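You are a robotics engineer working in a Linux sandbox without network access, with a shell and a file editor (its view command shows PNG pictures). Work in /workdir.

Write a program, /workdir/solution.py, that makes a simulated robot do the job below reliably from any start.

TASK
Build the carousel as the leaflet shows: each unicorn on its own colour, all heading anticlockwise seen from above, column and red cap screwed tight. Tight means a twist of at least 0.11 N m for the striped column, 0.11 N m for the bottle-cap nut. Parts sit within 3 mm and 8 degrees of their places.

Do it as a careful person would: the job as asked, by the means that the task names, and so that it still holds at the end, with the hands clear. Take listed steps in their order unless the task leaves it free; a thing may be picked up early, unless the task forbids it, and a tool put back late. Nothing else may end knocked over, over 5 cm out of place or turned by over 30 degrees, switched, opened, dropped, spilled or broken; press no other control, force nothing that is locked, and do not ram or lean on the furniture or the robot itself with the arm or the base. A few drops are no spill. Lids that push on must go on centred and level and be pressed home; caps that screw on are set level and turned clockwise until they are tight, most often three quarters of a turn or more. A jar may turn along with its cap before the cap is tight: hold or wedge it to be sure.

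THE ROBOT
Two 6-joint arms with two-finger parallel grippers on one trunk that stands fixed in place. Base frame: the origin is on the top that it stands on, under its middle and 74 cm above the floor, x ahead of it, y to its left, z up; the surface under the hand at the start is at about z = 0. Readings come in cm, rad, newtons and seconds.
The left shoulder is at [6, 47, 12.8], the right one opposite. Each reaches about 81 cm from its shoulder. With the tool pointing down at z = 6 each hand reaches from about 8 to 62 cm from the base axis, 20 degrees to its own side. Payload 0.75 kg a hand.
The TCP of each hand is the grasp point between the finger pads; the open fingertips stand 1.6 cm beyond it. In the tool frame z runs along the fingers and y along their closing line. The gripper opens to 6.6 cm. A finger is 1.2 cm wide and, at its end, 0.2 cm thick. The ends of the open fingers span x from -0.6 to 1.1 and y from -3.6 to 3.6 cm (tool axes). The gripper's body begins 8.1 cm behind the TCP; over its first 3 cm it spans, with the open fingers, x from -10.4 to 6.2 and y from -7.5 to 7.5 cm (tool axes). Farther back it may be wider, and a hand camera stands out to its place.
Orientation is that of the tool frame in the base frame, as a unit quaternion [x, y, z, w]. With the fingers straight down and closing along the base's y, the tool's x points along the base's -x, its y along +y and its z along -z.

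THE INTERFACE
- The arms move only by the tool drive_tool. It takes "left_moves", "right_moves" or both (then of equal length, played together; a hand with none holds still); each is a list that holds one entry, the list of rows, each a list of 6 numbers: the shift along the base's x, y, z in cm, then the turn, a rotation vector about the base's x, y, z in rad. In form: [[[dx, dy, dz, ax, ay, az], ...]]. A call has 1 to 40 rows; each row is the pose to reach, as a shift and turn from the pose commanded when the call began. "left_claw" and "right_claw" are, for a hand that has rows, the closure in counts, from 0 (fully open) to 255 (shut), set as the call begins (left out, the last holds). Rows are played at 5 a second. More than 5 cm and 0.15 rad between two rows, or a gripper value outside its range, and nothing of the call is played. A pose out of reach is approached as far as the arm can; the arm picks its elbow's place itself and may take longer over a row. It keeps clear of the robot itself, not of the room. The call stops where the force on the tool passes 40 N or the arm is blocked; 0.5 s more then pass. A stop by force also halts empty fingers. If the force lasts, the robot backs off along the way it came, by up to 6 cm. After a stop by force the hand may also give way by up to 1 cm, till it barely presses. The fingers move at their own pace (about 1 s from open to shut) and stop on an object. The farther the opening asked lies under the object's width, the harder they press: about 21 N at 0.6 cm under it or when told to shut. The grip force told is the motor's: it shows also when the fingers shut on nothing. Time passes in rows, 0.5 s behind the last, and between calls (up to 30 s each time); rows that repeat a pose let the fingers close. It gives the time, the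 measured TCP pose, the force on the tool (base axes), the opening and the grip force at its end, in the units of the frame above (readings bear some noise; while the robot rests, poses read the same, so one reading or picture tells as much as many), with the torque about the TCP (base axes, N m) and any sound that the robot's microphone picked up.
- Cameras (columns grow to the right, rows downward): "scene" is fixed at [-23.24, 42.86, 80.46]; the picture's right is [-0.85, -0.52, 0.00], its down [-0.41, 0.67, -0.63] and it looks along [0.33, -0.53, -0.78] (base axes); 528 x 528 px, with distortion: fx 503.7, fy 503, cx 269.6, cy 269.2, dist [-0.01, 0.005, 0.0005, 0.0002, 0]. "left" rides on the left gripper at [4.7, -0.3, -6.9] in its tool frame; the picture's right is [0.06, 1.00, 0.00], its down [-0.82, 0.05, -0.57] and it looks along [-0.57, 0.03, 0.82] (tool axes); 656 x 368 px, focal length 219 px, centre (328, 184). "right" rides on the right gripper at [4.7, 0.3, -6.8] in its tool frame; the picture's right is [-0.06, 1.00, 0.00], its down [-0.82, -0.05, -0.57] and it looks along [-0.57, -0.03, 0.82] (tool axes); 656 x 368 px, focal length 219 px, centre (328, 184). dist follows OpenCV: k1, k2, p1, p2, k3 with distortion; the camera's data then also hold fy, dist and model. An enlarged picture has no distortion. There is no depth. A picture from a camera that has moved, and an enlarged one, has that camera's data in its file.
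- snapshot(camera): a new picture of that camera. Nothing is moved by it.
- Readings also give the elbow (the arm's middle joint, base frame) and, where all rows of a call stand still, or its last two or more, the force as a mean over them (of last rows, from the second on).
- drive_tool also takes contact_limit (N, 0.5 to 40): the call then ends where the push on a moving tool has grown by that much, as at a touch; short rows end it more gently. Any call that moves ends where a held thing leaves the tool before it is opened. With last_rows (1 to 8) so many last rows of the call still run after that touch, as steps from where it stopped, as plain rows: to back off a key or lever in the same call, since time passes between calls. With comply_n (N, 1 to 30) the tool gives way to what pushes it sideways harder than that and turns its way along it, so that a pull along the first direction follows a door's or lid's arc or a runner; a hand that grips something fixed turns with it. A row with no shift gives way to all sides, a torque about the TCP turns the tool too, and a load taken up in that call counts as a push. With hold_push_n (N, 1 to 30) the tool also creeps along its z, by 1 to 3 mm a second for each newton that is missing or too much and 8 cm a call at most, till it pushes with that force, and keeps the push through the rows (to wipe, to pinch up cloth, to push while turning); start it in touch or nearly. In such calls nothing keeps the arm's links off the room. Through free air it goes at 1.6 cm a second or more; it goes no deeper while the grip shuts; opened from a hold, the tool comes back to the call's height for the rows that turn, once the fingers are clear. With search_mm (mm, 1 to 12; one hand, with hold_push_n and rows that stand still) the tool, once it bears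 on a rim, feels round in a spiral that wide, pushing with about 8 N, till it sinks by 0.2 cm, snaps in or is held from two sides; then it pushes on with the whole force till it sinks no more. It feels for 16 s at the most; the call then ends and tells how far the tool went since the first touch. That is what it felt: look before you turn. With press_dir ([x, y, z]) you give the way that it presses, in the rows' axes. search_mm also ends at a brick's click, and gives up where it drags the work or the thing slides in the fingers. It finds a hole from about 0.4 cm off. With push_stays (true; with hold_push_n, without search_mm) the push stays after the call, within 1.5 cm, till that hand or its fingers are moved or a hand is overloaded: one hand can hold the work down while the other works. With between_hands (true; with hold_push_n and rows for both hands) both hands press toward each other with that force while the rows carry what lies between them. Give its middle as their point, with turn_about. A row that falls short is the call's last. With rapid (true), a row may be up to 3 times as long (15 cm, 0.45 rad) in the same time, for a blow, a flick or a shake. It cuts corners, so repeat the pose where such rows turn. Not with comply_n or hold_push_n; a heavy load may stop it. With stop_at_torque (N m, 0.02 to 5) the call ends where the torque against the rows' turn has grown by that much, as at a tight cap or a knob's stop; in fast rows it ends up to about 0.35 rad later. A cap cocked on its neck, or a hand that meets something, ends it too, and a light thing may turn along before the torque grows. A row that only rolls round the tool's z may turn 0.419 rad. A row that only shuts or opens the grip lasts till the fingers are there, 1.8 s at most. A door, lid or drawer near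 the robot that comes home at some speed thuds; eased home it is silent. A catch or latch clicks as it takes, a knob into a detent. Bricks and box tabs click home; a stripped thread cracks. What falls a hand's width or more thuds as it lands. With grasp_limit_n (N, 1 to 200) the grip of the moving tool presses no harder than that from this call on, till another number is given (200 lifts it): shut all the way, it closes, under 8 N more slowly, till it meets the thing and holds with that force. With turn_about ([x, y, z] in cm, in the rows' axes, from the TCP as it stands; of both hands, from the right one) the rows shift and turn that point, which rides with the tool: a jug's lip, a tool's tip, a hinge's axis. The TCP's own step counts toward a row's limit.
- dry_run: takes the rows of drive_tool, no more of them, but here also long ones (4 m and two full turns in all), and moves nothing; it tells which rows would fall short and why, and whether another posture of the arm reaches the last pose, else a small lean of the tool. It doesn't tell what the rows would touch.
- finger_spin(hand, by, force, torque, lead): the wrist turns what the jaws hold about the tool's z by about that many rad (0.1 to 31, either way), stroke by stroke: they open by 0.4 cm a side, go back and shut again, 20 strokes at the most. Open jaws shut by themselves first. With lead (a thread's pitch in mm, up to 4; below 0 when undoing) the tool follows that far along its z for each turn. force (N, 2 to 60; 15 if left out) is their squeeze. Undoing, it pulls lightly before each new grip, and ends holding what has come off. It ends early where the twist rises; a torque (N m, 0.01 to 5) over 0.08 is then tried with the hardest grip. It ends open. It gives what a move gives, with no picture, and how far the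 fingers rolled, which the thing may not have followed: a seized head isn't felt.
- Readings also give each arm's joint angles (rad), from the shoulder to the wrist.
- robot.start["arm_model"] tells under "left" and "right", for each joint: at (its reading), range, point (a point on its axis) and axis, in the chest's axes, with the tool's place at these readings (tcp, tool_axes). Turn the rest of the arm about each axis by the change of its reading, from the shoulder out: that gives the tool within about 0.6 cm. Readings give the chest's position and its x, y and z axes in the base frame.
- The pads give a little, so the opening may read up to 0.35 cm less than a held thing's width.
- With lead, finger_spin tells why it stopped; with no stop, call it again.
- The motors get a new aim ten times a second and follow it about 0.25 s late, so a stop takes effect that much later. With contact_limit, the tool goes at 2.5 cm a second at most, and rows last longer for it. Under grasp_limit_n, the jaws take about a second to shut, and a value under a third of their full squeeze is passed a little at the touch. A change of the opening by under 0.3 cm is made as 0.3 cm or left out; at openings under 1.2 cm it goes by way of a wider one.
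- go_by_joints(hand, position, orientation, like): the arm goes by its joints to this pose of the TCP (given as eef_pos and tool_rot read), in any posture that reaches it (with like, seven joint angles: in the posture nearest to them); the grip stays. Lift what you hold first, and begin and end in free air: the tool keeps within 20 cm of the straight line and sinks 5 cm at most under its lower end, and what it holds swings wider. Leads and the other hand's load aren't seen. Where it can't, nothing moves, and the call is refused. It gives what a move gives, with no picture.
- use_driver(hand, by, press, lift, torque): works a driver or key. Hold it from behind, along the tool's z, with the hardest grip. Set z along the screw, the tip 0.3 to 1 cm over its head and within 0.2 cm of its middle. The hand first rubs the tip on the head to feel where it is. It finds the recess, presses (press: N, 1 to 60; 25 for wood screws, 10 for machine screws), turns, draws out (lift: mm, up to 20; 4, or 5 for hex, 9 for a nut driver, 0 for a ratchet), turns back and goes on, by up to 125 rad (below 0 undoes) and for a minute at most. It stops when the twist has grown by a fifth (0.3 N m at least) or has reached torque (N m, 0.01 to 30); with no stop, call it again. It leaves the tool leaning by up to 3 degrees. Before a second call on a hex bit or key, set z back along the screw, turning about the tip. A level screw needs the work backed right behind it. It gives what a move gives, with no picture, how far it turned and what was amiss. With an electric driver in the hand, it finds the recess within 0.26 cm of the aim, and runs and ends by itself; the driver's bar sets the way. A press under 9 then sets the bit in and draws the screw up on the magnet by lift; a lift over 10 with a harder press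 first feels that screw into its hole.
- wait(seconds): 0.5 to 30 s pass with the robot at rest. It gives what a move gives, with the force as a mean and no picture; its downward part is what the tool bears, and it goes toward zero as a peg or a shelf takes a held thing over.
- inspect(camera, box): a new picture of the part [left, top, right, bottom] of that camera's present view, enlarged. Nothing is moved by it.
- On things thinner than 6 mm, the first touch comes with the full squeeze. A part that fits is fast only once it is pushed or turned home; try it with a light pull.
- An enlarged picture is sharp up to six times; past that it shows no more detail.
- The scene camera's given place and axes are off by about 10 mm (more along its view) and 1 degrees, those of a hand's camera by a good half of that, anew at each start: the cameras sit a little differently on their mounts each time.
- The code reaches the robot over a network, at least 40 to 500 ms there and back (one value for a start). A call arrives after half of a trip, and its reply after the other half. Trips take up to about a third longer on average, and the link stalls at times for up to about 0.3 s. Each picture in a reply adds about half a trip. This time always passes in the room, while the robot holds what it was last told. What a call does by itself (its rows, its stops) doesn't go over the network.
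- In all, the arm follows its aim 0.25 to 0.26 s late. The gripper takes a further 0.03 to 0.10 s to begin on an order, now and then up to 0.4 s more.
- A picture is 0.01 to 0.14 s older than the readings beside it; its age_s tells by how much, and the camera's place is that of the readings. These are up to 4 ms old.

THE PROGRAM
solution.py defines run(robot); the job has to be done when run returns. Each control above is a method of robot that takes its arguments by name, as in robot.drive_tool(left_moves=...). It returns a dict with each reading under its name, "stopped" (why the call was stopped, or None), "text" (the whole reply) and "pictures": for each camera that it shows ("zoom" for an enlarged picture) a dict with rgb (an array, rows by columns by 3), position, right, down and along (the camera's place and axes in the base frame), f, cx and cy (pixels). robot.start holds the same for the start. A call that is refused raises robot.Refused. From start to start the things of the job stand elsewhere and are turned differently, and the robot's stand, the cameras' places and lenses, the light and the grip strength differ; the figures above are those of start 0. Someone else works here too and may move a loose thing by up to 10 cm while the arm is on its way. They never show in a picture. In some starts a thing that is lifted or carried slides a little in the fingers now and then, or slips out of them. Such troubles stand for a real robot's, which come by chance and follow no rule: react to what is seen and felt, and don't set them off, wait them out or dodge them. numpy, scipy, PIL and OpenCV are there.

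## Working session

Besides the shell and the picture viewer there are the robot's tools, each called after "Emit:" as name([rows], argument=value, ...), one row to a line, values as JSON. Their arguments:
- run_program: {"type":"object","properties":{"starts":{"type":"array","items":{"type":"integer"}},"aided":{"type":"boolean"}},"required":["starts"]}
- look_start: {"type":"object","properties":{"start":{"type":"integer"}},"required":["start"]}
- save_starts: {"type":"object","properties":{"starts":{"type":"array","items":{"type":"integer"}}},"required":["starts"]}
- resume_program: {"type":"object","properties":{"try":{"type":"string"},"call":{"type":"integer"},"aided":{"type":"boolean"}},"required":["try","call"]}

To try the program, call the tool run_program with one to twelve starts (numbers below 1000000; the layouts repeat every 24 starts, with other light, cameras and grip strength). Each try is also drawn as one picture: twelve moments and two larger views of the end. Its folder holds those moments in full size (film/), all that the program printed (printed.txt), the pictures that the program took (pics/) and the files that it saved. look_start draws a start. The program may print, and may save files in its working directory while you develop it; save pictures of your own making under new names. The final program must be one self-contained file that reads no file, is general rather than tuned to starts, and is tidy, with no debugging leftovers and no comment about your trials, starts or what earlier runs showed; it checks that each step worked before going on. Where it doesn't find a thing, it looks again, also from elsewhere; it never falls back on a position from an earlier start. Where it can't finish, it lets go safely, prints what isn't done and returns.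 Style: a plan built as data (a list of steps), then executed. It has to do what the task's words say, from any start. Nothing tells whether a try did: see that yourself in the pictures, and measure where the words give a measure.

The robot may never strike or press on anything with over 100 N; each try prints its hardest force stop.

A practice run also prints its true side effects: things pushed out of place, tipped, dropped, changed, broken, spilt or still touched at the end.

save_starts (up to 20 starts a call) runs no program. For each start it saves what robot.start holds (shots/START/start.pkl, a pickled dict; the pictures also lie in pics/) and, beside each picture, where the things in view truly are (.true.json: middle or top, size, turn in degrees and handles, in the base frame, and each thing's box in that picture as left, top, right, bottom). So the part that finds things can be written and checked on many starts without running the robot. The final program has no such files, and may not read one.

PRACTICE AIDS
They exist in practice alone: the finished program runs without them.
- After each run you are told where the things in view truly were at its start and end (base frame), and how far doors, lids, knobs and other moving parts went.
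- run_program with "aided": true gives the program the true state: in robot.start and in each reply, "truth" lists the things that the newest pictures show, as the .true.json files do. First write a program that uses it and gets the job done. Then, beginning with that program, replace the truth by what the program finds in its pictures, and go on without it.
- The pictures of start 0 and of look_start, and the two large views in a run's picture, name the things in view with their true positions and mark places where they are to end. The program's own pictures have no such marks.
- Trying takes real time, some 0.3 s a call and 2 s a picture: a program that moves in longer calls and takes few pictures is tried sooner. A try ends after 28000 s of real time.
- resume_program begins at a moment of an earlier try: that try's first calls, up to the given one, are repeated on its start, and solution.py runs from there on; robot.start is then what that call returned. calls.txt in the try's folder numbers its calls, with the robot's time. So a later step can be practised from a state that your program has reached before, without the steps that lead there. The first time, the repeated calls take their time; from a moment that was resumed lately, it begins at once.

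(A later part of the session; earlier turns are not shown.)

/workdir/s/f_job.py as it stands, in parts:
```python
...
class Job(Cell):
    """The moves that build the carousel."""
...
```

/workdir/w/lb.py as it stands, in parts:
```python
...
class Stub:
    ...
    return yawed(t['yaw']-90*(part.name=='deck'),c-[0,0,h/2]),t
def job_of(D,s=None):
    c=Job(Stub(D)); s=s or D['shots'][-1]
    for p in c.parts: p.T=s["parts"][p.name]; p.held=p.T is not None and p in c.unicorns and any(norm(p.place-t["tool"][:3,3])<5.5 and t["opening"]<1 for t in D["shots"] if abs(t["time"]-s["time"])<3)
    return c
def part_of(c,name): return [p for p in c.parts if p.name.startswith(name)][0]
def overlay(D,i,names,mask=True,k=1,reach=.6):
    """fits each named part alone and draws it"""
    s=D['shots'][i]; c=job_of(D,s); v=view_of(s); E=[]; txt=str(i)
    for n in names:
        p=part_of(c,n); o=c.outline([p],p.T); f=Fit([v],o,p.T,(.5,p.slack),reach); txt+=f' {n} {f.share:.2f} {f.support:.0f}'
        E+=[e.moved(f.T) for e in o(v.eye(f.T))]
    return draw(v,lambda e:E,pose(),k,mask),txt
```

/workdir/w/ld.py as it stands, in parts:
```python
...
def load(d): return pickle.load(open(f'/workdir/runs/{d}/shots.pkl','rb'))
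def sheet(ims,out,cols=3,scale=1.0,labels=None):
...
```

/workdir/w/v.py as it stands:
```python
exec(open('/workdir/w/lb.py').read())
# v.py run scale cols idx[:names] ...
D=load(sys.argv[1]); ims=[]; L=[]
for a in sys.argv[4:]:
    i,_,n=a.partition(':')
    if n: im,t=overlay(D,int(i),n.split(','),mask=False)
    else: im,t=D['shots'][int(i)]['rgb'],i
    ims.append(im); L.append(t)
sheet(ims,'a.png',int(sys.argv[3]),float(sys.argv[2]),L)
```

Emit:
run_program(starts=[25,27,28,30,32,35,37,41,43,44,46,47], aided=true)

```text
start 25: the program ran to its end; ended at 660 s after 276 calls; force stops 0; side effects: none; picture: runs/043_start25/film.png
truly, at the start (base frame, cm): carousel base middle [16.7, 3.3, 3.8], turned -73.0 degrees; wooden spacer middle [-2.0, 27.8, 1.3], turned -107.0 degrees; carousel deck middle [2.0, -22.7, 1.6], turned -170.0 degrees; pink carousel unicorn middle [7.2, 28.4, 4.2], turned -92.0 degrees; yellow carousel unicorn middle [1.2, 28.6, 4.2], turned -92.0 degrees; green carousel unicorn middle [13.2, 28.3, 4.2], turned -92.0 degrees; blue carousel unicorn middle [6.9, 19.4, 4.2], turned -92.0 degrees; purple carousel unicorn middle [12.9, 19.3, 4.2], turned -92.0 degrees; striped canopy middle [22.5, -19.4, 3.0], turned 90.0 degrees; striped column middle [21.0, 19.0, 6.8], turned 88.0 degrees; bottle-cap nut middle [19.6, 38.1, 0.7], turned 113.0 degrees; coin chute middle [33.0, -64.5, 4.6], turned 180.0 degrees; rider board middle [11.6, 23.8, 1.1], turned -92.0 degrees; canopy board middle [13.7, -19.4, 0.3], turned -90.0 degrees; sorter base middle [31.5, -86.0, 5.1], turned -90.0 degrees; coin sorter leaflet middle [58.4, -86.0, 13.3], turned -90.0 degrees
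truly, at the end (base frame, cm): carousel base middle [16.7, 3.3, 3.8], turned -73.0 degrees; carousel deck middle [16.7, 3.4, 5.4], turned 151.0 degrees; pink carousel unicorn middle [7.2, 28.5, 4.2], turned -91.0 degrees; yellow carousel unicorn middle [1.2, 28.6, 4.2], turned -91.0 degrees; green carousel unicorn middle [13.1, 28.3, 4.2], turned -91.0 degrees; blue carousel unicorn middle [6.9, 19.5, 4.2], turned -91.0 degrees; purple carousel unicorn middle [12.9, 19.4, 4.2], turned -91.0 degrees; striped canopy middle [22.5, -19.4, 3.0], turned 90.0 degrees; striped column middle [16.7, 3.3, 12.7], turned 87.0 degrees; bottle-cap nut middle [19.6, 38.1, 0.7], turned 113.0 degrees; rider board middle [11.6, 23.9, 1.1], turned -91.0 degrees; canopy board middle [13.7, -19.4, 0.3], turned -90.0 degrees; carousel leaflet middle [44.9, 3.5, 13.3], turned -81.0 degrees
511 c206 s6 Trouble: the green unicorn is not where it was.
545 c222 s6 Trouble: the green unicorn is not where it was.
578 c238 s6 Trouble: the green unicorn is not where it was.
615 c255 s6 Trouble: the green unicorn is not where it was.
649 c271 s6 Trouble: the green unicorn is not where it was.
660 c276 s7 Not done: first unicorn on its colour; second unicorn on its colour; third unicorn on its colour; fourth unicorn on its colour; fifth unicorn on its colour; canopy on the column; cap on the stud; cap screwed tight; hands clear
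660 c276 s7 wall 1943

start 27: the program ran to its end; ended at 1182 s after 522 calls; force stops 0; side effects: none; picture: runs/043_start27/film.png
truly, at the start (base frame, cm): carousel base middle [15.6, -1.5, 3.8], turned 178.0 degrees; wooden spacer middle [2.9, 18.3, 1.3], turned -169.0 degrees; carousel deck middle [5.3, -20.1, 1.6], turned 93.0 degrees; pink carousel unicorn middle [7.9, 24.0, 4.2], turned -90.0 degrees; yellow carousel unicorn middle [1.9, 24.0, 4.2], turned -90.0 degrees; green carousel unicorn middle [13.9, 24.0, 4.2], turned -90.0 degrees; blue carousel unicorn middle [7.9, 15.0, 4.2], turned -90.0 degrees; purple carousel unicorn middle [13.9, 15.0, 4.2], turned -90.0 degrees; striped canopy middle [22.0, -18.9, 3.0], turned 92.0 degrees; striped column middle [22.0, 15.0, 6.8], turned 90.0 degrees; bottle-cap nut middle [23.5, 33.0, 0.7], turned -133.0 degrees; carousel leaflet middle [46.7, -2.3, 13.3], turned -102.0 degrees; rider board middle [12.5, 19.5, 1.1], turned -90.0 degrees; canopy board middle [13.7, -23.9, 0.3], turned -86.0 degrees
truly, at the end (base frame, cm): carousel base middle [18.7, -1.3, 3.8], turned -105.0 degrees; carousel deck middle [18.5, -1.2, 5.4], turned 169.0 degrees; pink carousel unicorn middle [19.4, 4.3, 8.3], turned 169.0 degrees; green carousel unicorn middle [14.7, -4.9, 8.3], turned -47.0 degrees; blue carousel unicorn middle [21.1, -6.6, 8.3], turned 25.0 degrees; purple carousel unicorn middle [24.4, -0.6, 8.3], turned 97.0 degrees; striped canopy middle [18.7, -1.4, 15.6], turned -115.0 degrees; striped column middle [18.7, -1.3, 12.7], turned 157.0 degrees; bottle-cap nut middle [18.7, -1.3, 18.7], turned -151.0 degrees; canopy board middle [13.7, -23.9, 0.3], turned -86.0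 degrees; rider board middle [12.5, 19.5, 1.1], turned -89.0 degrees; carousel leaflet middle [46.7, -2.3, 13.3], turned -102.0 degrees
837 c365 s12 Trouble: the cap is not where it was.
1182 c522 s15 The carousel is built.
1182 c522 s15 wall 4898

start 28: the program ran to its end; ended at 308 s after 153 calls; force stops 0; side effects: none; picture: runs/043_start28/film.png
truly, at the start (base frame, cm): carousel base middle [20.1, -2.1, 3.8], turned -14.0 degrees; wooden spacer middle [-1.2, 17.8, 1.3], turned 104.0 degrees; carousel deck middle [5.7, -22.0, 1.6], turned 7.0 degrees; pink carousel unicorn middle [7.4, 24.4, 4.2], turned -94.0 degrees; yellow carousel unicorn middle [1.4, 24.8, 4.2], turned -94.0 degrees; green carousel unicorn middle [13.4, 24.0, 4.2], turned -94.0 degrees; blue carousel unicorn middle [6.9, 15.4, 4.2], turned -94.0 degrees; purple carousel unicorn middle [12.8, 15.0, 4.2], turned -94.0 degrees; striped canopy middle [23.5, -25.8, 3.0], turned 90.0 degrees; striped column middle [20.9, 14.5, 6.8], turned 86.0 degrees; bottle-cap nut middle [10.6, 32.6, 0.7], turned 14.0 degrees; carousel leaflet middle [44.1, -7.5, 13.3], turned -87.0 degrees; canopy board middle [14.7, -25.8, 0.3], turned -90.0 degrees; rider board middle [11.7, 19.6, 1.1], turned -94.0 degrees
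truly, at the end (base frame, cm): carousel base middle [20.1, -2.2, 3.8], turned -14.0 degrees; wooden spacer middle [20.1, -2.2, 3.7], turned 119.0 degrees; carousel deck middle [5.6, -21.8, 1.6], turned -1.0 degrees; pink carousel unicorn middle [7.4, 24.4, 4.2], turned -94.0 degrees; yellow carousel unicorn middle [1.4, 24.8, 4.2], turned -94.0 degrees; green carousel unicorn middle [13.4, 24.0, 4.2], turned -94.0 degrees; blue carousel unicorn middle [6.9, 15.4, 4.2], turned -94.0 degrees; purple carousel unicorn middle [12.8, 15.0, 4.2], turned -94.0 degrees; striped canopy middle [23.5, -25.8, 3.0], turned 90.0 degrees; striped column middle [20.9, 14.5, 6.8], turned 86.0 degrees; bottle-cap nut middle [10.6, 32.6, 0.7], turned 14.0 degrees; canopy board middle [14.7, -25.7, 0.3], turned -90.0 degrees; rider board middle [11.7, 19.6, 1.1], turned -94.0 degrees; carousel leaflet middle [44.1, -7.5, 13.3], turned -87.0 degrees
214 c103 s3 Trouble: the deck is not in the hand as it should be.
230 c112 s3 Trouble: the deck is not in the hand as it should be.
247 c121 s3 Trouble: the deck is not in the hand as it should be.
264 c130 s3 Trouble: the deck is not in the hand as it should be.
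280 c139 s3 Trouble: the deck is not in the hand as it should be.
308 c153 s4 Not done: deck on the spacer; column on the stud; column screwed tight; first unicorn on its colour; second unicorn on its colour; third unicorn on its colour; fourth unicorn on its colour; fifth unicorn on its colour; canopy on the column; cap on the stud; cap screwed tight; hands clear
308 c153 s4 wall 1014

start 30: the program ran to its end; ended at 1236 s after 577 calls; force stops 0; side effects: none; picture: runs/043_start30/film.png
truly, at the start (base frame, cm): carousel base middle [19.0, -2.5, 3.8], turned 27.0 degrees; wooden spacer middle [19.0, 20.7, 1.3], turned 77.0 degrees; carousel deck middle [3.1, -27.2, 1.6], turned -63.0 degrees; pink carousel unicorn middle [8.0, 25.4, 4.2], turned -91.0 degrees; yellow carousel unicorn middle [2.0, 25.5, 4.2], turned -91.0 degrees; green carousel unicorn middle [14.0, 25.4, 4.2], turned -91.0 degrees; blue carousel unicorn middle [7.9, 16.4, 4.2], turned -91.0 degrees; purple carousel unicorn middle [13.9, 16.4, 4.2], turned -91.0 degrees; striped canopy middle [20.5, -24.9, 3.0], turned 97.0 degrees; striped column middle [22.0, 16.3, 6.8], turned 89.0 degrees; bottle-cap nut middle [16.6, 33.9, 0.7], turned 158.0 degrees; carousel leaflet middle [43.9, -3.3, 13.3], turned -94.0 degrees; rider board middle [12.6, 20.9, 1.1], turned -91.0 degrees; canopy board middle [11.8, -26.0, 0.3], turned -83.0 degrees
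truly, at the end (base frame, cm): carousel base middle [22.9, -3.5, 3.8], turned -36.0 degrees; carousel deck middle [22.9, -3.5, 5.4], turned -22.0 degrees; pink carousel unicorn middle [20.8, -8.5, 8.3], turned -22.0 degrees; yellow carousel unicorn middle [27.1, -6.7, 8.3], turned 50.0 degrees; purple carousel unicorn middle [17.5, -3.1, 8.3], turned -94.0 degrees; striped canopy middle [22.9, -3.5, 15.6], turned 74.0 degrees; striped column middle [22.9, -3.5, 12.7], turned 11.0 degrees; bottle-cap nut middle [22.9, -3.5, 18.7], turned -174.0 degrees; canopy board middle [11.8, -26.0, 0.3], turned -83.0 degrees; rider board middle [12.3, 21.5, 1.1], turned -91.0 degrees; carousel leaflet middle [43.9, -3.3, 13.3], turned -94.0 degrees
442 c209 s5 Trouble: the carousel is not where it was.
940 c430 s12 Trouble: the fingers missed the cap.
945 c433 s12 Trouble: the left arm refused: row 1 steps farther than a row can; nothing moved.
1236 c575 s15 The carousel is built.
1236 c575 s15 wall 5199

start 32: the program ran to its end; ended at 721 s after 329 calls; force stops 0; side effects: none; picture: runs/043_start32/film.png
truly, at the start (base frame, cm): carousel base middle [17.2, -5.9, 3.8], turned -168.0 degrees; wooden spacer middle [0.3, 12.9, 1.3], turned 92.0 degrees; carousel deck middle [0.8, -29.8, 1.6], turned 51.0 degrees; pink carousel unicorn middle [9.3, 23.7, 4.2], turned -89.0 degrees; yellow carousel unicorn middle [3.3, 23.6, 4.2], turned -89.0 degrees; green carousel unicorn middle [15.3, 23.8, 4.2], turned -89.0 degrees; blue carousel unicorn middle [9.5, 14.7, 4.2], turned -89.0 degrees; purple carousel unicorn middle [15.5, 14.8, 4.2], turned -89.0 degrees; striped canopy middle [25.3, -35.1, 2.8], turned -23.0 degrees; striped column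 middle [23.5, 14.9, 6.8], turned 91.0 degrees; bottle-cap nut middle [23.6, 28.2, 1.3], turned 48.0 degrees; carousel leaflet middle [43.1, 2.2, 13.3], turned -87.0 degrees; canopy board middle [13.5, -25.5, 0.3], turned -90.0 degrees; rider board middle [14.0, 19.3, 1.1], turned -89.0 degrees
truly, at the end (base frame, cm): carousel base middle [15.0, -5.5, 3.8], turned 86.0 degrees; carousel deck middle [15.0, -5.6, 5.4], turned -36.0 degrees; pink carousel unicorn middle [9.3, 23.8, 4.2], turned -89.0 degrees; yellow carousel unicorn middle [3.3, 23.7, 4.2], turned -89.0 degrees; green carousel unicorn middle [15.3, 23.9, 4.2], turned -89.0 degrees; blue carousel unicorn middle [9.4, 14.8, 4.2], turned -89.0 degrees; purple carousel unicorn middle [15.4, 14.9, 4.2], turned -89.0 degrees; striped canopy middle [25.3, -35.1, 2.8], turned -23.0 degrees; striped column middle [15.0, -5.5, 12.8], turned 97.0 degrees; bottle-cap nut middle [23.5, 28.4, 1.3], turned 48.0 degrees; canopy board middle [13.5, -25.5, 0.3], turned -90.0 degrees; rider board middle [13.8, 19.4, 1.1], turned -89.0 degrees; carousel leaflet middle [43.1, 2.2, 13.3], turned -87.0 degrees
666 c298 s5 Trouble: the column does not get tight.
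691 c310 s5 Trouble: the left hand cannot reach that far.
705 c317 s5 Trouble: there is no free way for the left hand.
712 c322 s5 Trouble: there is no free way for the left hand.
719 c327 s5 Trouble: there is no free way for the left hand.
721 c329 s6 Not done: column screwed tight; first unicorn on its colour; second unicorn on its colour; third unicorn on its colour; fourth unicorn on its colour; fifth unicorn on its colour; canopy on the column; cap on the stud; cap screwed tight; hands clear
721 c329 s6 wall 2361

start 35: the program ran to its end; ended at 1247 s after 516 calls; force stops 0; side effects: none; picture: runs/043_start35/film.png
truly, at the start (base frame, cm): carousel base middle [18.6, -2.9, 3.8], turned -25.0 degrees; wooden spacer middle [3.7, 16.3, 1.3], turned 130.0 degrees; carousel deck middle [3.0, -24.3, 1.6], turned -92.0 degrees; pink carousel unicorn middle [7.9, 24.0, 4.2], turned -90.0 degrees; yellow carousel unicorn middle [1.9, 24.0, 4.2], turned -90.0 degrees; green carousel unicorn middle [13.9, 24.0, 4.2], turned -90.0 degrees; blue carousel unicorn middle [7.9, 15.0, 4.2], turned -90.0 degrees; purple carousel unicorn middle [13.9, 15.0, 4.2], turned -90.0 degrees; striped canopy middle [22.5, -28.5, 3.0], turned 85.0 degrees; striped column middle [22.0, 15.0, 6.8], turned 90.0 degrees; bottle-cap nut middle [15.0, 31.8, 0.7], turned -66.0 degrees; carousel leaflet middle [44.7, 8.2, 13.3], turned -81.0 degrees; canopy board middle [13.8, -27.7, 0.3], turned -95.0 degrees; rider board middle [12.5, 19.5, 1.1], turned -90.0 degrees
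truly, at the end (base frame, cm): carousel base middle [21.3, -3.8, 3.8], turned -21.0 degrees; carousel deck middle [21.2, -3.7, 5.4], turned 154.0 degrees; green carousel unicorn middle [16.3, -6.4, 8.3], turned -62.0 degrees; blue carousel unicorn middle [22.3, -9.5, 8.3], turned 10.0 degrees; purple carousel unicorn middle [27.1, -4.6, 8.3], turned 82.0 degrees; striped canopy middle [21.3, -3.8, 15.6], turned 85.0 degrees; striped column middle [21.3, -3.8, 12.7], turned 79.0 degrees; bottle-cap nut middle [21.3, -3.8, 18.7], turned -179.0 degrees; canopy board middle [13.8, -27.7, 0.3], turned -95.0 degrees; rider board middle [12.3, 20.2, 1.1], turned -90.0 degrees; carousel leaflet middle [44.7, 8.2, 13.3], turned -81.0 degrees
1247 c516 s15 The carousel is built.
1247 c516 s15 wall 4993

start 37: the program ran to its end; ended at 1251 s after 527 calls; force stops 1, the hardest at 40 N; side effects: none; picture: runs/043_start37/film.png
truly, at the start (base frame, cm): carousel base middle [17.5, -1.0, 3.8], turned -107.0 degrees; wooden spacer middle [-1.3, 27.8, 1.1], turned 147.0 degrees; carousel deck middle [0.9, -29.6, 1.6], turned -78.0 degrees; pink carousel unicorn middle [8.7, 24.5, 4.2], turned -92.0 degrees; yellow carousel unicorn middle [2.8, 24.7, 4.2], turned -92.0 degrees; green carousel unicorn middle [14.7, 24.3, 4.2], turned -92.0 degrees; blue carousel unicorn middle [8.4, 15.5, 4.2], turned -92.0 degrees; purple carousel unicorn middle [14.4, 15.3, 4.2], turned -92.0 degrees; striped canopy middle [23.2, -27.5, 3.0], turned -171.0 degrees; striped column middle [22.5, 15.0, 6.8], turned 88.0 degrees; bottle-cap nut middle [20.8, 26.8, 1.3], turned -113.0 degrees; carousel leaflet middle [43.4, 4.0, 13.3], turned -91.0 degrees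; rider board middle [13.2, 19.8, 1.1], turned -92.0 degrees; canopy board middle [12.5, -23.4, 0.3], turned -85.0 degrees
truly, at the end (base frame, cm): carousel base middle [17.5, -2.0, 3.8], turned -57.0 degrees; carousel deck middle [17.5, -1.9, 5.4], turned 44.0 degrees; pink carousel unicorn middle [21.5, -6.2, 8.3], turned 44.0 degrees; yellow carousel unicorn middle [22.3, 0.3, 8.3], turned 116.0 degrees; blue carousel unicorn middle [11.7, -0.9, 8.3], turned -100.0 degrees; purple carousel unicorn middle [14.7, -7.1, 8.3], turned -28.0 degrees; striped canopy middle [17.5, -2.0, 15.6], turned -128.0 degrees; striped column middle [17.5, -2.0, 12.7], turned 138.0 degrees; bottle-cap nut middle [17.5, -2.0, 18.7], turned -107.0 degrees; canopy board middle [12.5, -23.4, 0.3], turned -85.0 degrees; rider board middle [13.0, 20.8, 1.1], turned -93.0 degrees; carousel leaflet middle [43.4, 4.0, 13.3], turned -91.0 degrees
1251 c527 s15 The carousel is built.
1251 c527 s15 wall 5027

start 41: the program ran to its end; ended at 1205 s after 541 calls; force stops 0; side effects: none; picture: runs/043_start41/film.png
truly, at the start (base frame, cm): carousel base middle [19.4, -2.9, 3.8], turned -129.0 degrees; wooden spacer middle [17.7, 17.5, 1.3], turned 52.0 degrees; carousel deck middle [6.3, -29.3, 1.6], turned -142.0 degrees; pink carousel unicorn middle [8.1, 23.7, 4.2], turned -89.0 degrees; yellow carousel unicorn middle [2.1, 23.6, 4.2], turned -89.0 degrees; green carousel unicorn middle [14.1, 23.7, 4.2], turned -89.0 degrees; blue carousel unicorn middle [8.2, 14.7, 4.2], turned -89.0 degrees; purple carousel unicorn middle [14.2, 14.7, 4.2], turned -89.0 degrees; striped canopy middle [25.0, -33.8, 2.9], turned -89.0 degrees; striped column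 middle [22.2, 14.8, 6.8], turned 91.0 degrees; bottle-cap nut middle [18.2, 31.1, 0.7], turned 3.0 degrees; carousel leaflet middle [46.3, -4.6, 13.3], turned -92.0 degrees; canopy board middle [14.4, -24.9, 0.3], turned -92.0 degrees; rider board middle [12.7, 19.2, 1.1], turned -89.0 degrees
truly, at the end (base frame, cm): carousel base middle [20.5, -3.6, 3.8], turned -85.0 degrees; carousel deck middle [20.5, -3.7, 5.4], turned -131.0 degrees; yellow carousel unicorn middle [15.5, -6.6, 8.3], turned -59.0 degrees; green carousel unicorn middle [21.7, -8.9, 8.3], turned 13.0 degrees; blue carousel unicorn middle [26.3, -4.2, 8.3], turned 85.0 degrees; striped canopy middle [20.5, -3.6, 15.6], turned 40.0 degrees; striped column middle [20.5, -3.6, 12.7], turned 119.0 degrees; bottle-cap nut middle [20.5, -3.6, 18.7], turned -119.0 degrees; canopy board middle [14.4, -24.9, 0.3], turned -92.0 degrees; rider board middle [12.7, 19.9, 1.1], turned -90.0 degrees; carousel leaflet middle [46.3, -4.6, 13.3], turned -92.0 degrees
692 c308 s10 Trouble: the blue unicorn is not where it was.
741 c331 s10 Trouble: the blue unicorn is not in the hand as it should be.
792 c351 s10 Trouble: the blue unicorn is not in the hand as it should be.
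1205 c541 s15 The carousel is built.
1205 c541 s15 wall 4770

start 43: the program ran to its end; ended at 1371 s after 631 calls; force stops 0; side effects: none; picture: runs/043_start43/film.png
truly, at the start (base frame, cm): carousel base middle [16.6, -2.6, 3.8], turned -7.0 degrees; wooden spacer middle [2.5, 18.1, 1.3], turned -129.0 degrees; carousel deck middle [1.5, -28.6, 1.6], turned -144.0 degrees; pink carousel unicorn middle [9.8, 24.4, 4.2], turned -91.0 degrees; yellow carousel unicorn middle [3.8, 24.4, 4.2], turned -91.0 degrees; green carousel unicorn middle [15.8, 24.3, 4.2], turned -91.0 degrees; blue carousel unicorn middle [9.7, 15.4, 4.2], turned -91.0 degrees; purple carousel unicorn middle [15.7, 15.3, 4.2], turned -91.0 degrees; striped canopy middle [23.9, -33.4, 2.9], turned -92.0 degrees; striped column middle [23.8, 15.2, 6.8], turned 89.0 degrees; bottle-cap nut middle [14.3, 32.0, 0.7], turned 81.0 degrees; carousel leaflet middle [45.7, 3.5, 13.3], turned -86.0 degrees; rider board middle [14.3, 19.8, 1.1], turned -91.0 degrees; canopy board middle [13.2, -26.7, 0.3], turned -90.0 degrees
truly, at the end (base frame, cm): carousel base middle [17.9, -4.8, 3.8], turned -53.0 degrees; carousel deck middle [17.9, -4.8, 5.4], turned -91.0 degrees; pink carousel unicorn middle [12.1, -4.6, 8.3], turned -91.0 degrees; yellow carousel unicorn middle [16.1, -9.8, 8.3], turned -19.0 degrees; green carousel unicorn middle [22.2, -8.0, 8.3], turned 53.0 degrees; striped canopy middle [18.0, -4.8, 15.6], turned -83.0 degrees; striped column middle [17.9, -4.8, 12.7], turned 42.0 degrees; bottle-cap nut middle [17.9, -4.8, 18.7], turned -123.0 degrees; canopy board middle [13.2, -26.7, 0.3], turned -90.0 degrees; rider board middle [14.2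, 20.0, 1.1], turned -91.0 degrees; carousel leaflet middle [45.7, 3.5, 13.3], turned -86.0 degrees
1370 c631 s15 The carousel is built.
1370 c631 s15 wall 6546

start 44: the program ran to its end; ended at 859 s after 396 calls; force stops 0; side effects: none; picture: runs/043_start44/film.png
truly, at the start (base frame, cm): carousel base middle [18.0, -1.6, 3.8], turned 169.0 degrees; wooden spacer middle [23.5, 16.0, 1.3], turned -106.0 degrees; carousel deck middle [0.4, -24.1, 1.6], turned -176.0 degrees; pink carousel unicorn middle [6.9, 27.1, 4.2], turned -101.0 degrees; yellow carousel unicorn middle [1.0, 28.2, 4.2], turned -101.0 degrees; green carousel unicorn middle [12.8, 26.0, 4.2], turned -101.0 degrees; blue carousel unicorn middle [5.3, 18.3, 4.2], turned -101.0 degrees; purple carousel unicorn middle [11.2, 17.2, 4.2], turned -101.0 degrees; striped canopy middle [18.9, -30.5, 3.0], turned 112.0 degrees; striped column middle [19.1, 15.7, 6.8], turned 79.0 degrees; bottle-cap nut middle [19.0, 27.4, 1.3], turned 63.0 degrees; carousel leaflet middle [46.0, -3.3, 13.3], turned -100.0 degrees; rider board middle [10.6, 21.9, 1.1], turned -101.0 degrees; canopy board middle [12.1, -24.2, 0.3], turned -84.0 degrees
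truly, at the end (base frame, cm): carousel base middle [18.3, -1.8, 3.8], turned 167.0 degrees; carousel deck middle [18.3, -1.8, 5.4], turned 165.0 degrees; pink carousel unicorn middle [19.7, 3.4, 8.3], turned 165.0 degrees; yellow carousel unicorn middle [13.8, 1.1, 8.3], turned -123.0 degrees; blue carousel unicorn middle [20.4, -7.0, 8.3], turned 20.0 degrees; purple carousel unicorn middle [23.7, -1.5, 8.3], turned 93.0 degrees; striped canopy middle [18.4, -1.8, 15.6], turned 155.0 degrees; striped column middle [18.3, -1.8, 12.7], turned 80.0 degrees; bottle-cap nut middle [18.9, 27.5, 1.3], turned 63.0 degrees; canopy board middle [12.1, -24.2, 0.3], turned -84.0 degrees; rider board middle [10.6, 22.0, 1.1], turned -101.0 degrees; carousel leaflet middle [46.0, -3.3, 13.3], turned -100.0 degrees
789 c361 s11 Trouble: the carousel is not where it was.
802 c368 s11 Trouble: the carousel is not where it was.
818 c376 s11 Trouble: the carousel is not where it was.
834 c384 s11 Trouble: the carousel is not where it was.
850 c392 s11 Trouble: the carousel is not where it was.
858 c396 s12 Not done: canopy on the column; cap on the stud; cap screwed tight; hands clear
858 c396 s12 wall 2746

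start 46: the program ran to its end; ended at 1017 s after 460 calls; force stops 0; side effects: none; picture: runs/043_start46/film.png
truly, at the start (base frame, cm): carousel base middle [19.5, -3.7, 3.8], turned -116.0 degrees; wooden spacer middle [21.5, 23.0, 1.3], turned 87.0 degrees; carousel deck middle [2.9, -26.4, 1.6], turned -67.0 degrees; pink carousel unicorn middle [9.7, 26.3, 4.2], turned -85.0 degrees; yellow carousel unicorn middle [3.7, 25.8, 4.2], turned -85.0 degrees; green carousel unicorn middle [15.7, 26.8, 4.2], turned -85.0 degrees; blue carousel unicorn middle [10.4, 17.4, 4.2], turned -85.0 degrees; purple carousel unicorn middle [16.4, 17.8, 4.2], turned -85.0 degrees; striped canopy middle [20.4, -25.5, 3.0], turned 93.0 degrees; striped column middle [24.4, 18.5, 6.8], turned 95.0 degrees; bottle-cap nut middle [19.1, 27.8, 1.3], turned 91.0 degrees; carousel leaflet middle [44.9, -10.4, 13.3], turned -97.0 degrees; rider board middle [14.6, 22.2, 1.1], turned -85.0 degrees; canopy board middle [11.7, -25.9, 0.3], turned -87.0 degrees
truly, at the end (base frame, cm): carousel base middle [19.1, -3.5, 3.8], turned -82.0 degrees; carousel deck middle [19.1, -3.5, 5.4], turned -13.0 degrees; pink carousel unicorn middle [18.0, -9.2, 8.3], turned -13.0 degrees; yellow carousel unicorn middle [24.2, -6.3, 8.3], turned 59.0 degrees; green carousel unicorn middle [23.1, 0.1, 8.3], turned 131.0 degrees; blue carousel unicorn middle [17.0, 1.5, 8.3], turned -157.0 degrees; purple carousel unicorn middle [13.2, -4.1, 8.3], turned -85.0 degrees; striped canopy middle [19.3, -6.0, 15.5], turned 168.0 degrees; striped column middle [19.1, -3.5, 12.7], turned 115.0 degrees; bottle-cap nut middle [18.8, 28.4, 1.3], turned 91.0 degrees; rider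 board middle [14.4, 22.8, 1.1], turned -85.0 degrees; canopy board middle [11.7, -25.9, 0.3], turned -87.0 degrees; carousel leaflet middle [44.9, -10.4, 13.3], turned -97.0 degrees
464 c219 s5 Trouble: the carousel is not where it was.
942 c421 s11 Trouble: the canopy does not sit in its place.
959 c430 s11 Trouble: the deck is nowhere to be seen.
976 c439 s11 Trouble: the deck is nowhere to be seen.
994 c448 s11 Trouble: the deck is nowhere to be seen.
1011 c457 s11 Trouble: the deck is nowhere to be seen.
1017 c460 s12 Not done: canopy on the column; cap on the stud; cap screwed tight; hands clear
1017 c460 s12 wall 3590

start 47: the program ran to its end; ended at 776 s after 349 calls; force stops 0; side effects: none; picture: runs/043_start47/film.png
truly, at the start (base frame, cm): carousel base middle [16.5, 0.6, 3.8], turned 100.0 degrees; wooden spacer middle [29.3, -16.3, 1.3], turned -145.0 degrees; carousel deck middle [29.4, 25.8, 1.6], turned 4.0 degrees; pink carousel unicorn middle [20.3, -24.4, 4.2], turned 89.0 degrees; yellow carousel unicorn middle [26.3, -24.5, 4.2], turned 89.0 degrees; green carousel unicorn middle [14.3, -24.3, 4.2], turned 89.0 degrees; blue carousel unicorn middle [20.5, -15.4, 4.2], turned 89.0 degrees; purple carousel unicorn middle [14.5, -15.3, 4.2], turned 89.0 degrees; striped canopy middle [7.0, 27.1, 3.0], turned -87.0 degrees; striped column middle [6.4, -15.1, 6.8], turned -91.0 degrees; bottle-cap nut middle [20.0, -33.6, 0.7], turned 83.0 degrees; rider board middle [15.8, -19.8, 1.1], turned 89.0 degrees; canopy board middle [15.8, 27.6, 0.3], turned 93.0 degrees
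truly, at the end (base frame, cm): carousel base middle [16.6, 1.1, 3.8], turned 99.0 degrees; wooden spacer middle [16.7, 1.1, 3.7], turned -115.0 degrees; carousel deck middle [16.7, 1.1, 5.4], turned 31.0 degrees; pink carousel unicorn middle [19.7, -3.7, 8.3], turned 31.0 degrees; yellow carousel unicorn middle [26.2, -24.8, 4.2], turned 89.0 degrees; green carousel unicorn middle [17.1, 6.6, 8.3], turned 175.0 degrees; blue carousel unicorn middle [20.3, -15.7, 4.2], turned 89.0 degrees; purple carousel unicorn middle [14.4, -15.6, 4.2], turned 89.0 degrees; striped canopy middle [7.0, 27.1, 3.0], turned -87.0 degrees; striped column middle [16.6, 1.1, 12.7], turned -92.0 degrees; bottle-cap nut middle [20.0, -33.6, 0.7], turned 83.0 degrees; canopy board middle [15.8, 27.6, 0.3], turned 93.0 degrees; rider board middle [15.8, -20.1, 1.1], turned 89.0 degrees; carousel leaflet middle [-16.1, 9.8, 13.3], turned 89.0 degrees
617 c273 s8 Trouble: the purple unicorn is not where it was.
649 c289 s8 Trouble: the purple unicorn is not where it was.
686 c307 s8 Trouble: the purple unicorn is not where it was.
724 c325 s8 Trouble: the purple unicorn is not where it was.
762 c343 s8 Trouble: the purple unicorn is not where it was.
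776 c349 s9 Not done: third unicorn on its colour; fourth unicorn on its colour; fifth unicorn on its colour; canopy on the column; cap on the stud; cap screwed tight; hands clear
776 c349 s9 wall 2429
```

```bash
cd /workdir/runs; ls 043_start25; grep -n -E 'choose|refit|search|PRINT' 043_start25/log.txt | sed -n '1,60p' | cut -c1-200
```

```text
calls.txt
film
film.png
log.txt
pics
printed.txt
shots.pkl
solution.py
20:163 c64 search deck 4 [0.93, 0.88] [1.4, -22.99, 0.4] yaw 101.1 tilt [0.8, -0.9] 
21:163 c64 search canopy 4 [0.84, 1.03] [22.02, -19.17, 0.44] yaw -0.0 tilt [-0.5, -0.2] 
22:163 c64 search column 4 [0.69, 0.9] [20.65, 18.73, 0.14] yaw -0.0 tilt [-0.2, -0.6] 
23:163 c64 search pink unicorn 4 [0.62, 0.42] [6.81, 28.51, 0.25] yaw -94.0 tilt [-0.2, 0.5] 
24:163 c64 search yellow unicorn 4 [0.65, 0.69] [0.73, 28.88, 0.29] yaw -93.9 tilt [-0.2, 0.4] 
25:163 c64 search green unicorn 4 [0.59, 0.28] [12.94, 28.24, 0.21] yaw -94.5 tilt [-0.5, 0.1] 
26:182 c70 search blue unicorn 7 [0.62, 0.41] [6.54, 19.47, 0.39] yaw -93.3 tilt [-1.2, 0.4] 
27:182 c70 search purple unicorn 7 [0.67, 0.66] [12.64, 19.13, 0.42] yaw -93.2 tilt [-1.4, 0.3] 
28:182 c70 search cap 7 [0.91, 0.92] [19.72, 37.81, -0.34] yaw 0.0 tilt [-3.1, 6.1] 
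29:182 c70 search spacer 7 [0.73, 0.74] [-2.57, 28.22, 0.07] yaw 0.0 tilt [3.8, 2.7] 
31:182 c70 choose 3.4 left spacer
32:192 c72 refit spacer 14x[#23 sh 0.76 sup 76 d [0.19, 0.06, 0.51] [3.3, -3.7, -0.0]]
34:196 c75 refit spacer 1x[#24 sh 0.73 sup 73 d [0.04, 0.02, -0.03] [0.2, -0.4, -0.0]]
51:242 c93 choose 4.1 right deck
52:248 c95 refit deck 1x[#30 sh 0.94 sup 329 d [0.25, -0.12, 0.19] [-1.1, -1.1, -0.2]]
54:252 c98 refit deck 1x[#31 sh 0.94 sup 308 d [0.07, -0.06, -0.01] [-0.2, -0.1, -0.3]]
70:294 c115 choose 5.0 left column
71:301 c117 refit column 7x[#36 sh 0.69 sup 92 d [-0.06, 0.35, 0.56] [-0.4, 0.3, 0.0]]
73:306 c120 refit column 1x[#37 sh 0.76 sup 110 d [0.01, 0.1, -0.12] [0.3, -0.1, -0.0]]
88:353 c140 refit column 1x[#42 sh 0.82 sup 119 d [-0.15, -0.16, 0.1] [-0.0, 0.8, -0.0]]
92:379 c149 refit column 1x[#43 sh 0.80 sup 116 d [-0.28, -0.17, 0.06] [-1.1, 1.1, -0.0]]
96:404 c158 refit column 1x[#44 sh 0.82 sup 119 d [-0.22, -0.23, 0.08] [-1.3, 1.0, -0.0]]
100:430 c167 refit column 1x[#45 sh 0.82 sup 118 d [-0.28, -0.18, 0.05] [-1.3, 1.0, 0.0]]
104:454 c176 refit column 1x[#46 sh 0.82 sup 118 d [-0.22, -0.1, 0.03] [-0.6, 0.7, -0.0]]
109:468 c185 refit column 1x[#47 sh 0.84 sup 122 d [-0.01, -0.06, 0.06] [-0.6, 0.7, -0.0]]
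117:498 c200 choose 3.0 left green unicorn
118:506 c203 refit green unicorn 1x[#49 sh 0.71 sup 106 d [0.0, 0.36, 0.44] [-0.1, -0.7, 1.5]]
120:511 c206 refit FAILED the green unicorn is not where it was 7x[#50 sh 0.44 sup 62 d [-0.04, 0.0, 0.17] [0.1, 0.1, -0.2]]
122:511 c206 PRINT Trouble: the green unicorn is not where it was.
124:525 c213 search deck 1 [0.89, 0.36] [16.01, 3.3, 4.32] yaw 59.3 tilt [-0.1, -0.0] 
125:529 c215 search green unicorn 1 [0.49, 0.37] [12.81, 28.46, 0.36] yaw -93.5 tilt [-0.4, 0.0] 
126:534 c217 search green unicorn 2 [0.54, 0.67] [12.85, 28.48, 0.3] yaw -93.3 tilt [-0.7, -0.4] 
127:534 c217 choose 3.0 left green unicorn
128:540 c219 refit green unicorn 1x[#54 sh 0.76 sup 118 d [0.07, 0.13, 0.33] [-0.5, -0.5, 0.3]]
130:545 c222 refit FAILED the green unicorn is not where it was 7x[#55 sh 0.51 sup 73 d [0.01, 0.01, 0.17] [0.0, 0.1, -0.1]]
132:545 c222 PRINT Trouble: the green unicorn is not where it was.
134:558 c229 search deck 1 [0.89, 0.45] [15.98, 3.31, 4.3] yaw 59.2 tilt [-0.0, -0.1] 
135:563 c231 search green unicorn 1 [0.4, 0.41] [12.85, 28.11, 0.28] yaw -93.5 tilt [-0.1, 0.1] 
136:567 c233 search green unicorn 2 [0.51, 0.67] [12.88, 28.46, 0.14] yaw -93.5 tilt [-0.3, -0.6] 
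137:567 c233 choose 3.0 left green unicorn
138:573 c235 refit green unicorn 1x[#59 sh 0.73 sup 116 d [0.04, 0.16, 0.52] [-0.6, -0.9, 0.5]]
140:578 c238 refit FAILED the green unicorn is not where it was 7x[#60 sh 0.43 sup 61 d [0.0, 0.0, 0.15] [0.1, 0.1, -0.1]]
142:578 c238 PRINT Trouble: the green unicorn is not where it was.
144:592 c245 search deck 1 [0.89, 0.38] [16.01, 3.3, 4.31] yaw 59.2 tilt [-0.0, -0.1] 
145:596 c247 search green unicorn 1 [0.4, 0.29] [12.92, 28.09, 0.33] yaw -93.7 tilt [0.2, 0.1] 
146:601 c249 search green unicorn 2 [0.53, 0.57] [12.95, 28.42, 0.06] yaw -94.1 tilt [0.1, -0.5] 
147:601 c249 choose 3.0 left green unicorn
148:607 c251 refit green unicorn 1x[#64 sh 0.73 sup 114 d [0.0, 0.18, 0.59] [-0.5, -1.3, 1.1]]
150:615 c255 refit FAILED the green unicorn is not where it was 7x[#65 sh 0.43 sup 60 d [-0.02, 0.02, 0.12] [0.1, -0.0, 0.1]]
152:615 c255 PRINT Trouble: the green unicorn is not where it was.
154:629 c262 search deck 1 [0.89, 0.4] [15.99, 3.28, 4.3] yaw 59.2 tilt [0.0, -0.1] 
155:633 c264 search green unicorn 1 [0.49, 0.4] [12.84, 28.43, 0.41] yaw -93.3 tilt [-0.7, -0.2] 
156:638 c266 search green unicorn 2 [0.53, 0.68] [12.85, 28.41, 0.24] yaw -93.4 tilt [-0.5, -0.4] 
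157:638 c266 choose 3.0 left green unicorn
158:644 c268 refit green unicorn 1x[#69 sh 0.75 sup 121 d [0.05, 0.21, 0.4] [-0.5, -0.6, 0.4]]
160:649 c271 refit FAILED the green unicorn is not where it was 7x[#70 sh 0.48 sup 68 d [0.02, -0.0, 0.18] [0.1, 0.1, -0.1]]
162:649 c271 PRINT Trouble: the green unicorn is not where it was.
163:660 c276 PRINT Not done: first unicorn on its colour; second unicorn on its colour; third unicorn on its colour; fourth unicorn on its colour; fifth unicorn on its colour; canopy on the column; ca
164:660 c276 PRINT wall 1943
```

```bash
cd /workdir/w; cat ld.py; python3 - <<'EOF'
s=open('lb.py').read()
a=s.index("def job_of("); b=s.index("def part_of")
s=s[:a]+'''def job_of(D,s=None):
    c=Job(Stub(D)); s=s or D['shots'][-1]
    for p in c.parts: p.T=s["parts"][p.name]; p.held=p.name in s.get('held',[])
    c.built=[part_of(c,n) for n in s.get('built',['base'])]
    return c
'''+s[b:]
open('lb.py','w').write(s)
EOF
python3 v.py 043_start25 1 2 49:green 50:green 50 55:green && echo ok; grep -E 'FAILED' ../runs/043_start{47,41,27}/log.txt | cut -c1-190
```

```text
import pickle, numpy as np, cv2
from PIL import Image, ImageDraw
def load(d): return pickle.load(open(f'/workdir/runs/{d}/shots.pkl','rb'))
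def sheet(ims,out,cols=3,scale=1.0,labels=None):
    ims=[Image.fromarray(np.asarray(a).astype(np.uint8)) for a in ims]
    ims=[a.resize((int(a.width*scale),int(a.height*scale)),Image.LANCZOS) if scale!=1 else a for a in ims]
    W=max(a.width for a in ims);H=max(a.height for a in ims)
    im=Image.new('RGB',(W*cols,H*((len(ims)+cols-1)//cols)))
    for i,a in enumerate(ims):
        ImageDraw.Draw(a).text((5,5),str(labels[i] if labels is not None else i),fill=(255,0,0))
        im.paste(a,(W*(i%cols),H*(i//cols)))
    im.save(out)
ok
../runs/043_start47/log.txt:617 c273 refit FAILED the purple unicorn is not where it was 7x[#68 sh 0.46 sup 92 d [0.18, 0.28, -0.12] [0.1, -0.3, -0.5]]
../runs/043_start47/log.txt:617 c273 take FAILED the purple unicorn is not where it was 
../runs/043_start47/log.txt:649 c289 refit FAILED the purple unicorn is not where it was 7x[#72 sh 0.49 sup 96 d [0.22, 0.26, -0.13] [0.5, -0.4, -0.5]]
../runs/043_start47/log.txt:649 c289 take FAILED the purple unicorn is not where it was 
../runs/043_start47/log.txt:686 c307 refit FAILED the purple unicorn is not where it was 7x[#77 sh 0.48 sup 94 d [0.22, 0.2, -0.14] [-0.1, -0.2, -0.3]]
../runs/043_start47/log.txt:686 c307 take FAILED the purple unicorn is not where it was 
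../runs/043_start47/log.txt:724 c325 refit FAILED the purple unicorn is not where it was 7x[#82 sh 0.49 sup 98 d [0.22, 0.24, -0.08] [-0.1, -0.1, -0.2]]
../runs/043_start47/log.txt:724 c325 take FAILED the purple unicorn is not where it was 
../runs/043_start47/log.txt:762 c343 refit FAILED the purple unicorn is not where it was 7x[#87 sh 0.48 sup 94 d [0.19, 0.21, -0.13] [-0.1, -0.1, -0.0]]
../runs/043_start47/log.txt:762 c343 take FAILED the purple unicorn is not where it was 
../runs/043_start41/log.txt:692 c308 refit FAILED the blue unicorn is not where it was 7x[#74 sh 0.15 sup 27 d [-0.06, 0.01, 0.11] [0.0, 0.5, 2.7]]
../runs/043_start41/log.txt:692 c308 take FAILED the blue unicorn is not where it was 
../runs/043_start41/log.txt:741 c331 measure FAILED the blue unicorn is not in the hand as it should be 7x[#80,81 sh 0.39 sup 72 d [-0.11, 0.0, 0.02] [-0.2, -0.5, -0.2]]
../runs/043_start41/log.txt:741 c331 line_up FAILED the blue unicorn is not in the hand as it should be 
../runs/043_start41/log.txt:741 c331 insert FAILED the blue unicorn is not in the hand as it should be 
../runs/043_start41/log.txt:792 c351 measure FAILED the blue unicorn is not in the hand as it should be 7x[#85,86 sh 0.37 sup 69 d [0.0, -0.01, 0.0] [-0.1, 0.0, -0.1]]
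../runs/043_start41/log.txt:792 c351 line_up FAILED the blue unicorn is not in the hand as it should be 
../runs/043_start41/log.txt:792 c351 insert FAILED the blue unicorn is not in the hand as it should be 
../runs/043_start27/log.txt:837 c365 refit FAILED the cap is not where it was 7x[#85 sh 0.00 sup 0 d [0.0, 0.0, 0.0] [-0.0, 0.0, 0.0]]
../runs/043_start27/log.txt:837 c365 take FAILED the cap is not where it was 
```

View /workdir/w/a.png

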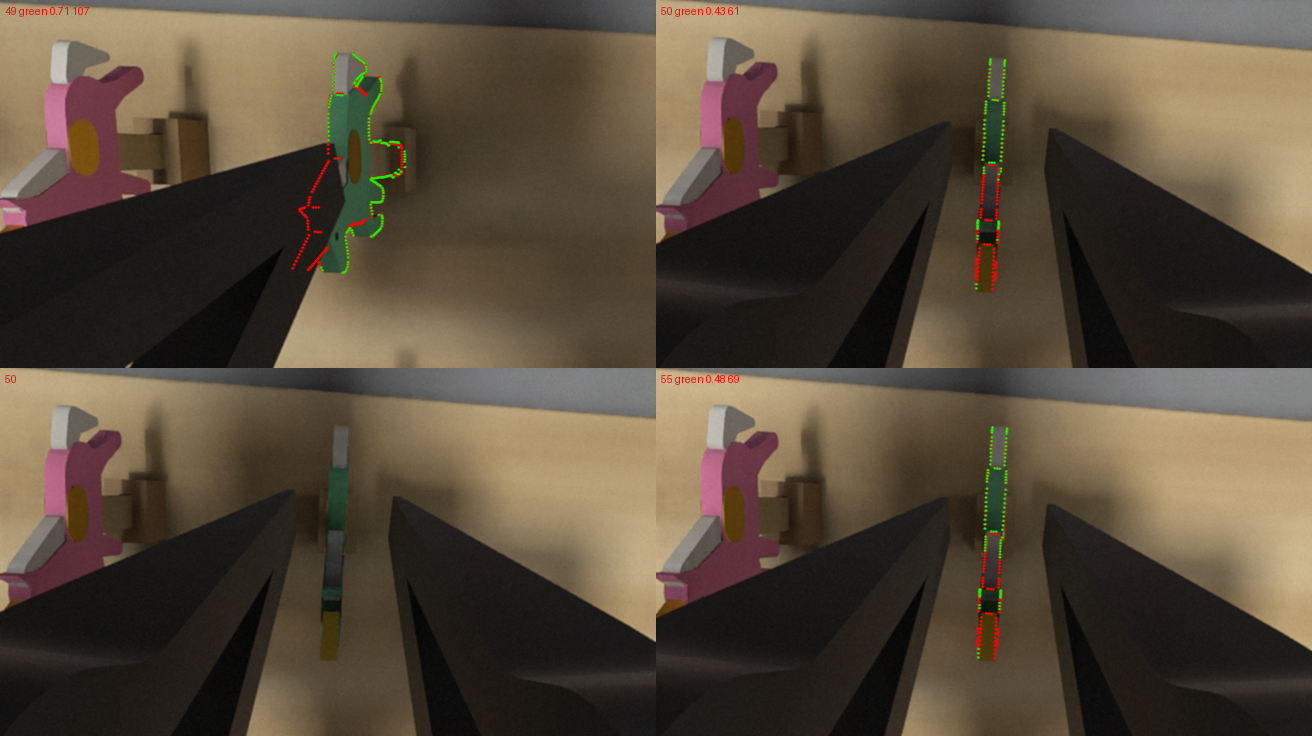

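```bash
cd /workdir/w; cat > vv.py <<'EOF'
exec(open('/workdir/w/lb.py').read())
# vv.py scale cols run/idx[:names] ...
ims=[]; L=[]; DD={}
for a in sys.argv[3:]:
    r,_,a=a.partition('/'); i,_,n=a.partition(':')
    if r not in DD: DD[r]=load(os.path.basename(sorted(glob.glob(f'/workdir/runs/{r}' if '_' in r else f'/workdir/runs/*_start{r}'))[-1]))
    D=DD[r]
    if n: im,t=overlay(D,int(i),n.split(','),mask=False)
    else: im,t=D['shots'][int(i)]['rgb'],i
    ims.append(im); L.append(r+'/'+t)
sheet(ims,'a.png',int(sys.argv[2]),float(sys.argv[1]),L)
EOF
python3 vv.py .75 3 47/68:purple 41/73:blue 41/74:blue 41/80:blue 41/81:blue 27/85:cap 28/30:deck 28/31:deck 28/32:deck && echo ok; sed -n '/choose.*deck/,$p' ../runs/043_start28/log.txt | head -24 | cut -c1-220; grep -B12 -A3 -m1 'refit FAILED' ../runs/043_start41/log.txt | cut -c1-200
```

```text
ok
194 c91 choose 4.1 right deck
198 c93 refit deck 1x[#29 sh 0.97 sup 351 d [0.19, -0.25, 0.19] [-0.1, -0.6, -0.4]]
201 c95 settle n1 [0.01, 0.19, 0.16] [0.3, -0.1, -0.1]
201 c96 refit deck 1x[#30 sh 0.93 sup 288 d [0.03, 0.01, -0.0] [0.0, -0.1, -0.1]]
206 c98 settle n2 [-0.06, 0.11, 0.02] [-0.0, 0.1, -0.2]
208 c99 take right deck grip [0.42, -0.0, 2.47] [0.0, 0.0, -1.0] F [-0.8, 2.4, 0.6] M [-0.07, 0.02, -0.05] open 2.6
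210 c101 check_load 1x[#31 sh 0.92 sup 230 d [-0.01, 0.01, -0.01] [0.0, -0.1, 0.1]] part [5.64, -22.08, 5.27] yaw -83.5 tilt [-0.2, 0.5] TRUE [5.6, -22.1, 6.3] 7.0 0
214 c103 check_load FAILED the deck is not in the hand as it should be 7x[#32 sh 0.36 sup 90 d [-0.01, 0.0, 0.01] [0.1, 0.0, 0.5]]
214 c103 PRINT Trouble: the deck is not in the hand as it should be.
214 c103 == recover
224 c109 search base 1 [0.88, 0.73] [20.21, -1.99, -0.02] yaw -0.0 tilt [0.0, -0.1] 
230 c112 check_load FAILED the deck is not in the hand as it should be 7x[#34 sh 0.36 sup 89 d [-0.01, 0.0, 0.01] [0.1, 0.0, 0.5]]
230 c112 PRINT Trouble: the deck is not in the hand as it should be.
230 c112 == recover
241 c118 search base 1 [0.88, 0.73] [20.23, -2.01, -0.02] yaw -0.0 tilt [-0.0, -0.1] 
247 c121 check_load FAILED the deck is not in the hand as it should be 7x[#36 sh 0.34 sup 84 d [-0.03, -0.0, 0.49] [0.0, 0.6, -0.3]]
247 c121 PRINT Trouble: the deck is not in the hand as it should be.
247 c121 == recover
257 c127 search base 1 [0.87, 0.73] [20.21, -2.0, -0.04] yaw 0.0 tilt [0.0, -0.1] 
264 c130 check_load FAILED the deck is not in the hand as it should be 7x[#38 sh 0.34 sup 85 d [-0.03, -0.0, 0.49] [0.1, 0.6, -0.1]]
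264 c130 PRINT Trouble: the deck is not in the hand as it should be.
264 c130 == recover
274 c136 search base 1 [0.88, 0.73] [20.22, -2.03, -0.03] yaw 0.0 tilt [0.0, -0.1] 
280 c139 check_load FAILED the deck is not in the hand as it should be 7x[#40 sh 0.37 sup 92 d [-0.03, -0.0, 0.49] [0.1, 0.5, 0.4]]
655 c295 register True 1x[#71 sh 0.85 sup 187 d [0.16, 0.17, 0.08] [0.5, 0.2, 0.8]]
655 c296 register True 1x[#72 sh 0.85 sup 236 d [-0.12, -0.2, -0.12] [-0.5, -0.2, -0.9]]
655 c296 measure 1x[#71,72 sh 0.69 sup 271 d [0.02, -0.02, 0.07] [-0.1, 0.6, -0.2]] off [-0.19, -0.16, 2.11] [0.1, 0.2, -0.9]
657 c297 settle n1 [-0.03, -0.0, -0.11] [-0.0, 0.3, -0.1]
657 c297 line_up 
662 c298 insert [0.08, -0.02, 0.29] [-0.2, 0.0, 0.3] F [0.1, -1.5, -0.1] M [-0.14, 0.07, -0.01] open 0.21
670 c300 turn_deck deck [20.14, -2.55, 4.32] yaw 92.3 tilt [-0.1, -0.5] F [0.2, 14.7, -4.8] M [-0.33, -0.06, -0.15] open 0.21
684 c304 watch [9.9, -14.7, 14.4] [0.62, 0.6, -0.5]
684 c305 register True 1x[#73 sh 0.90 sup 216 d [-0.01, -0.11, -0.03] [-0.5, -0.2, -0.0]]
684 c305 check_seat green unicorn 1x[#73 sh 0.83 sup 225 d [0.04, -0.02, 0.03] [-3.0, 1.2, -1.1]] [17.03, -7.33, 4.64] yaw -33.7 tilt [-0.2, 0.0] TRUE [16.7, -7.4, 8.3] -33.0 5 base TRUE [19.5, -3.0, 
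684 c305 == fifth unicorn on its colour
684 c305 choose 0.9 left blue unicorn
692 c308 refit FAILED the blue unicorn is not where it was 7x[#74 sh 0.15 sup 27 d [-0.06, 0.01, 0.11] [0.0, 0.5, 2.7]]
692 c308 take FAILED the blue unicorn is not where it was 
692 c308 PRINT Trouble: the blue unicorn is not where it was.
692 c308 == recover
```

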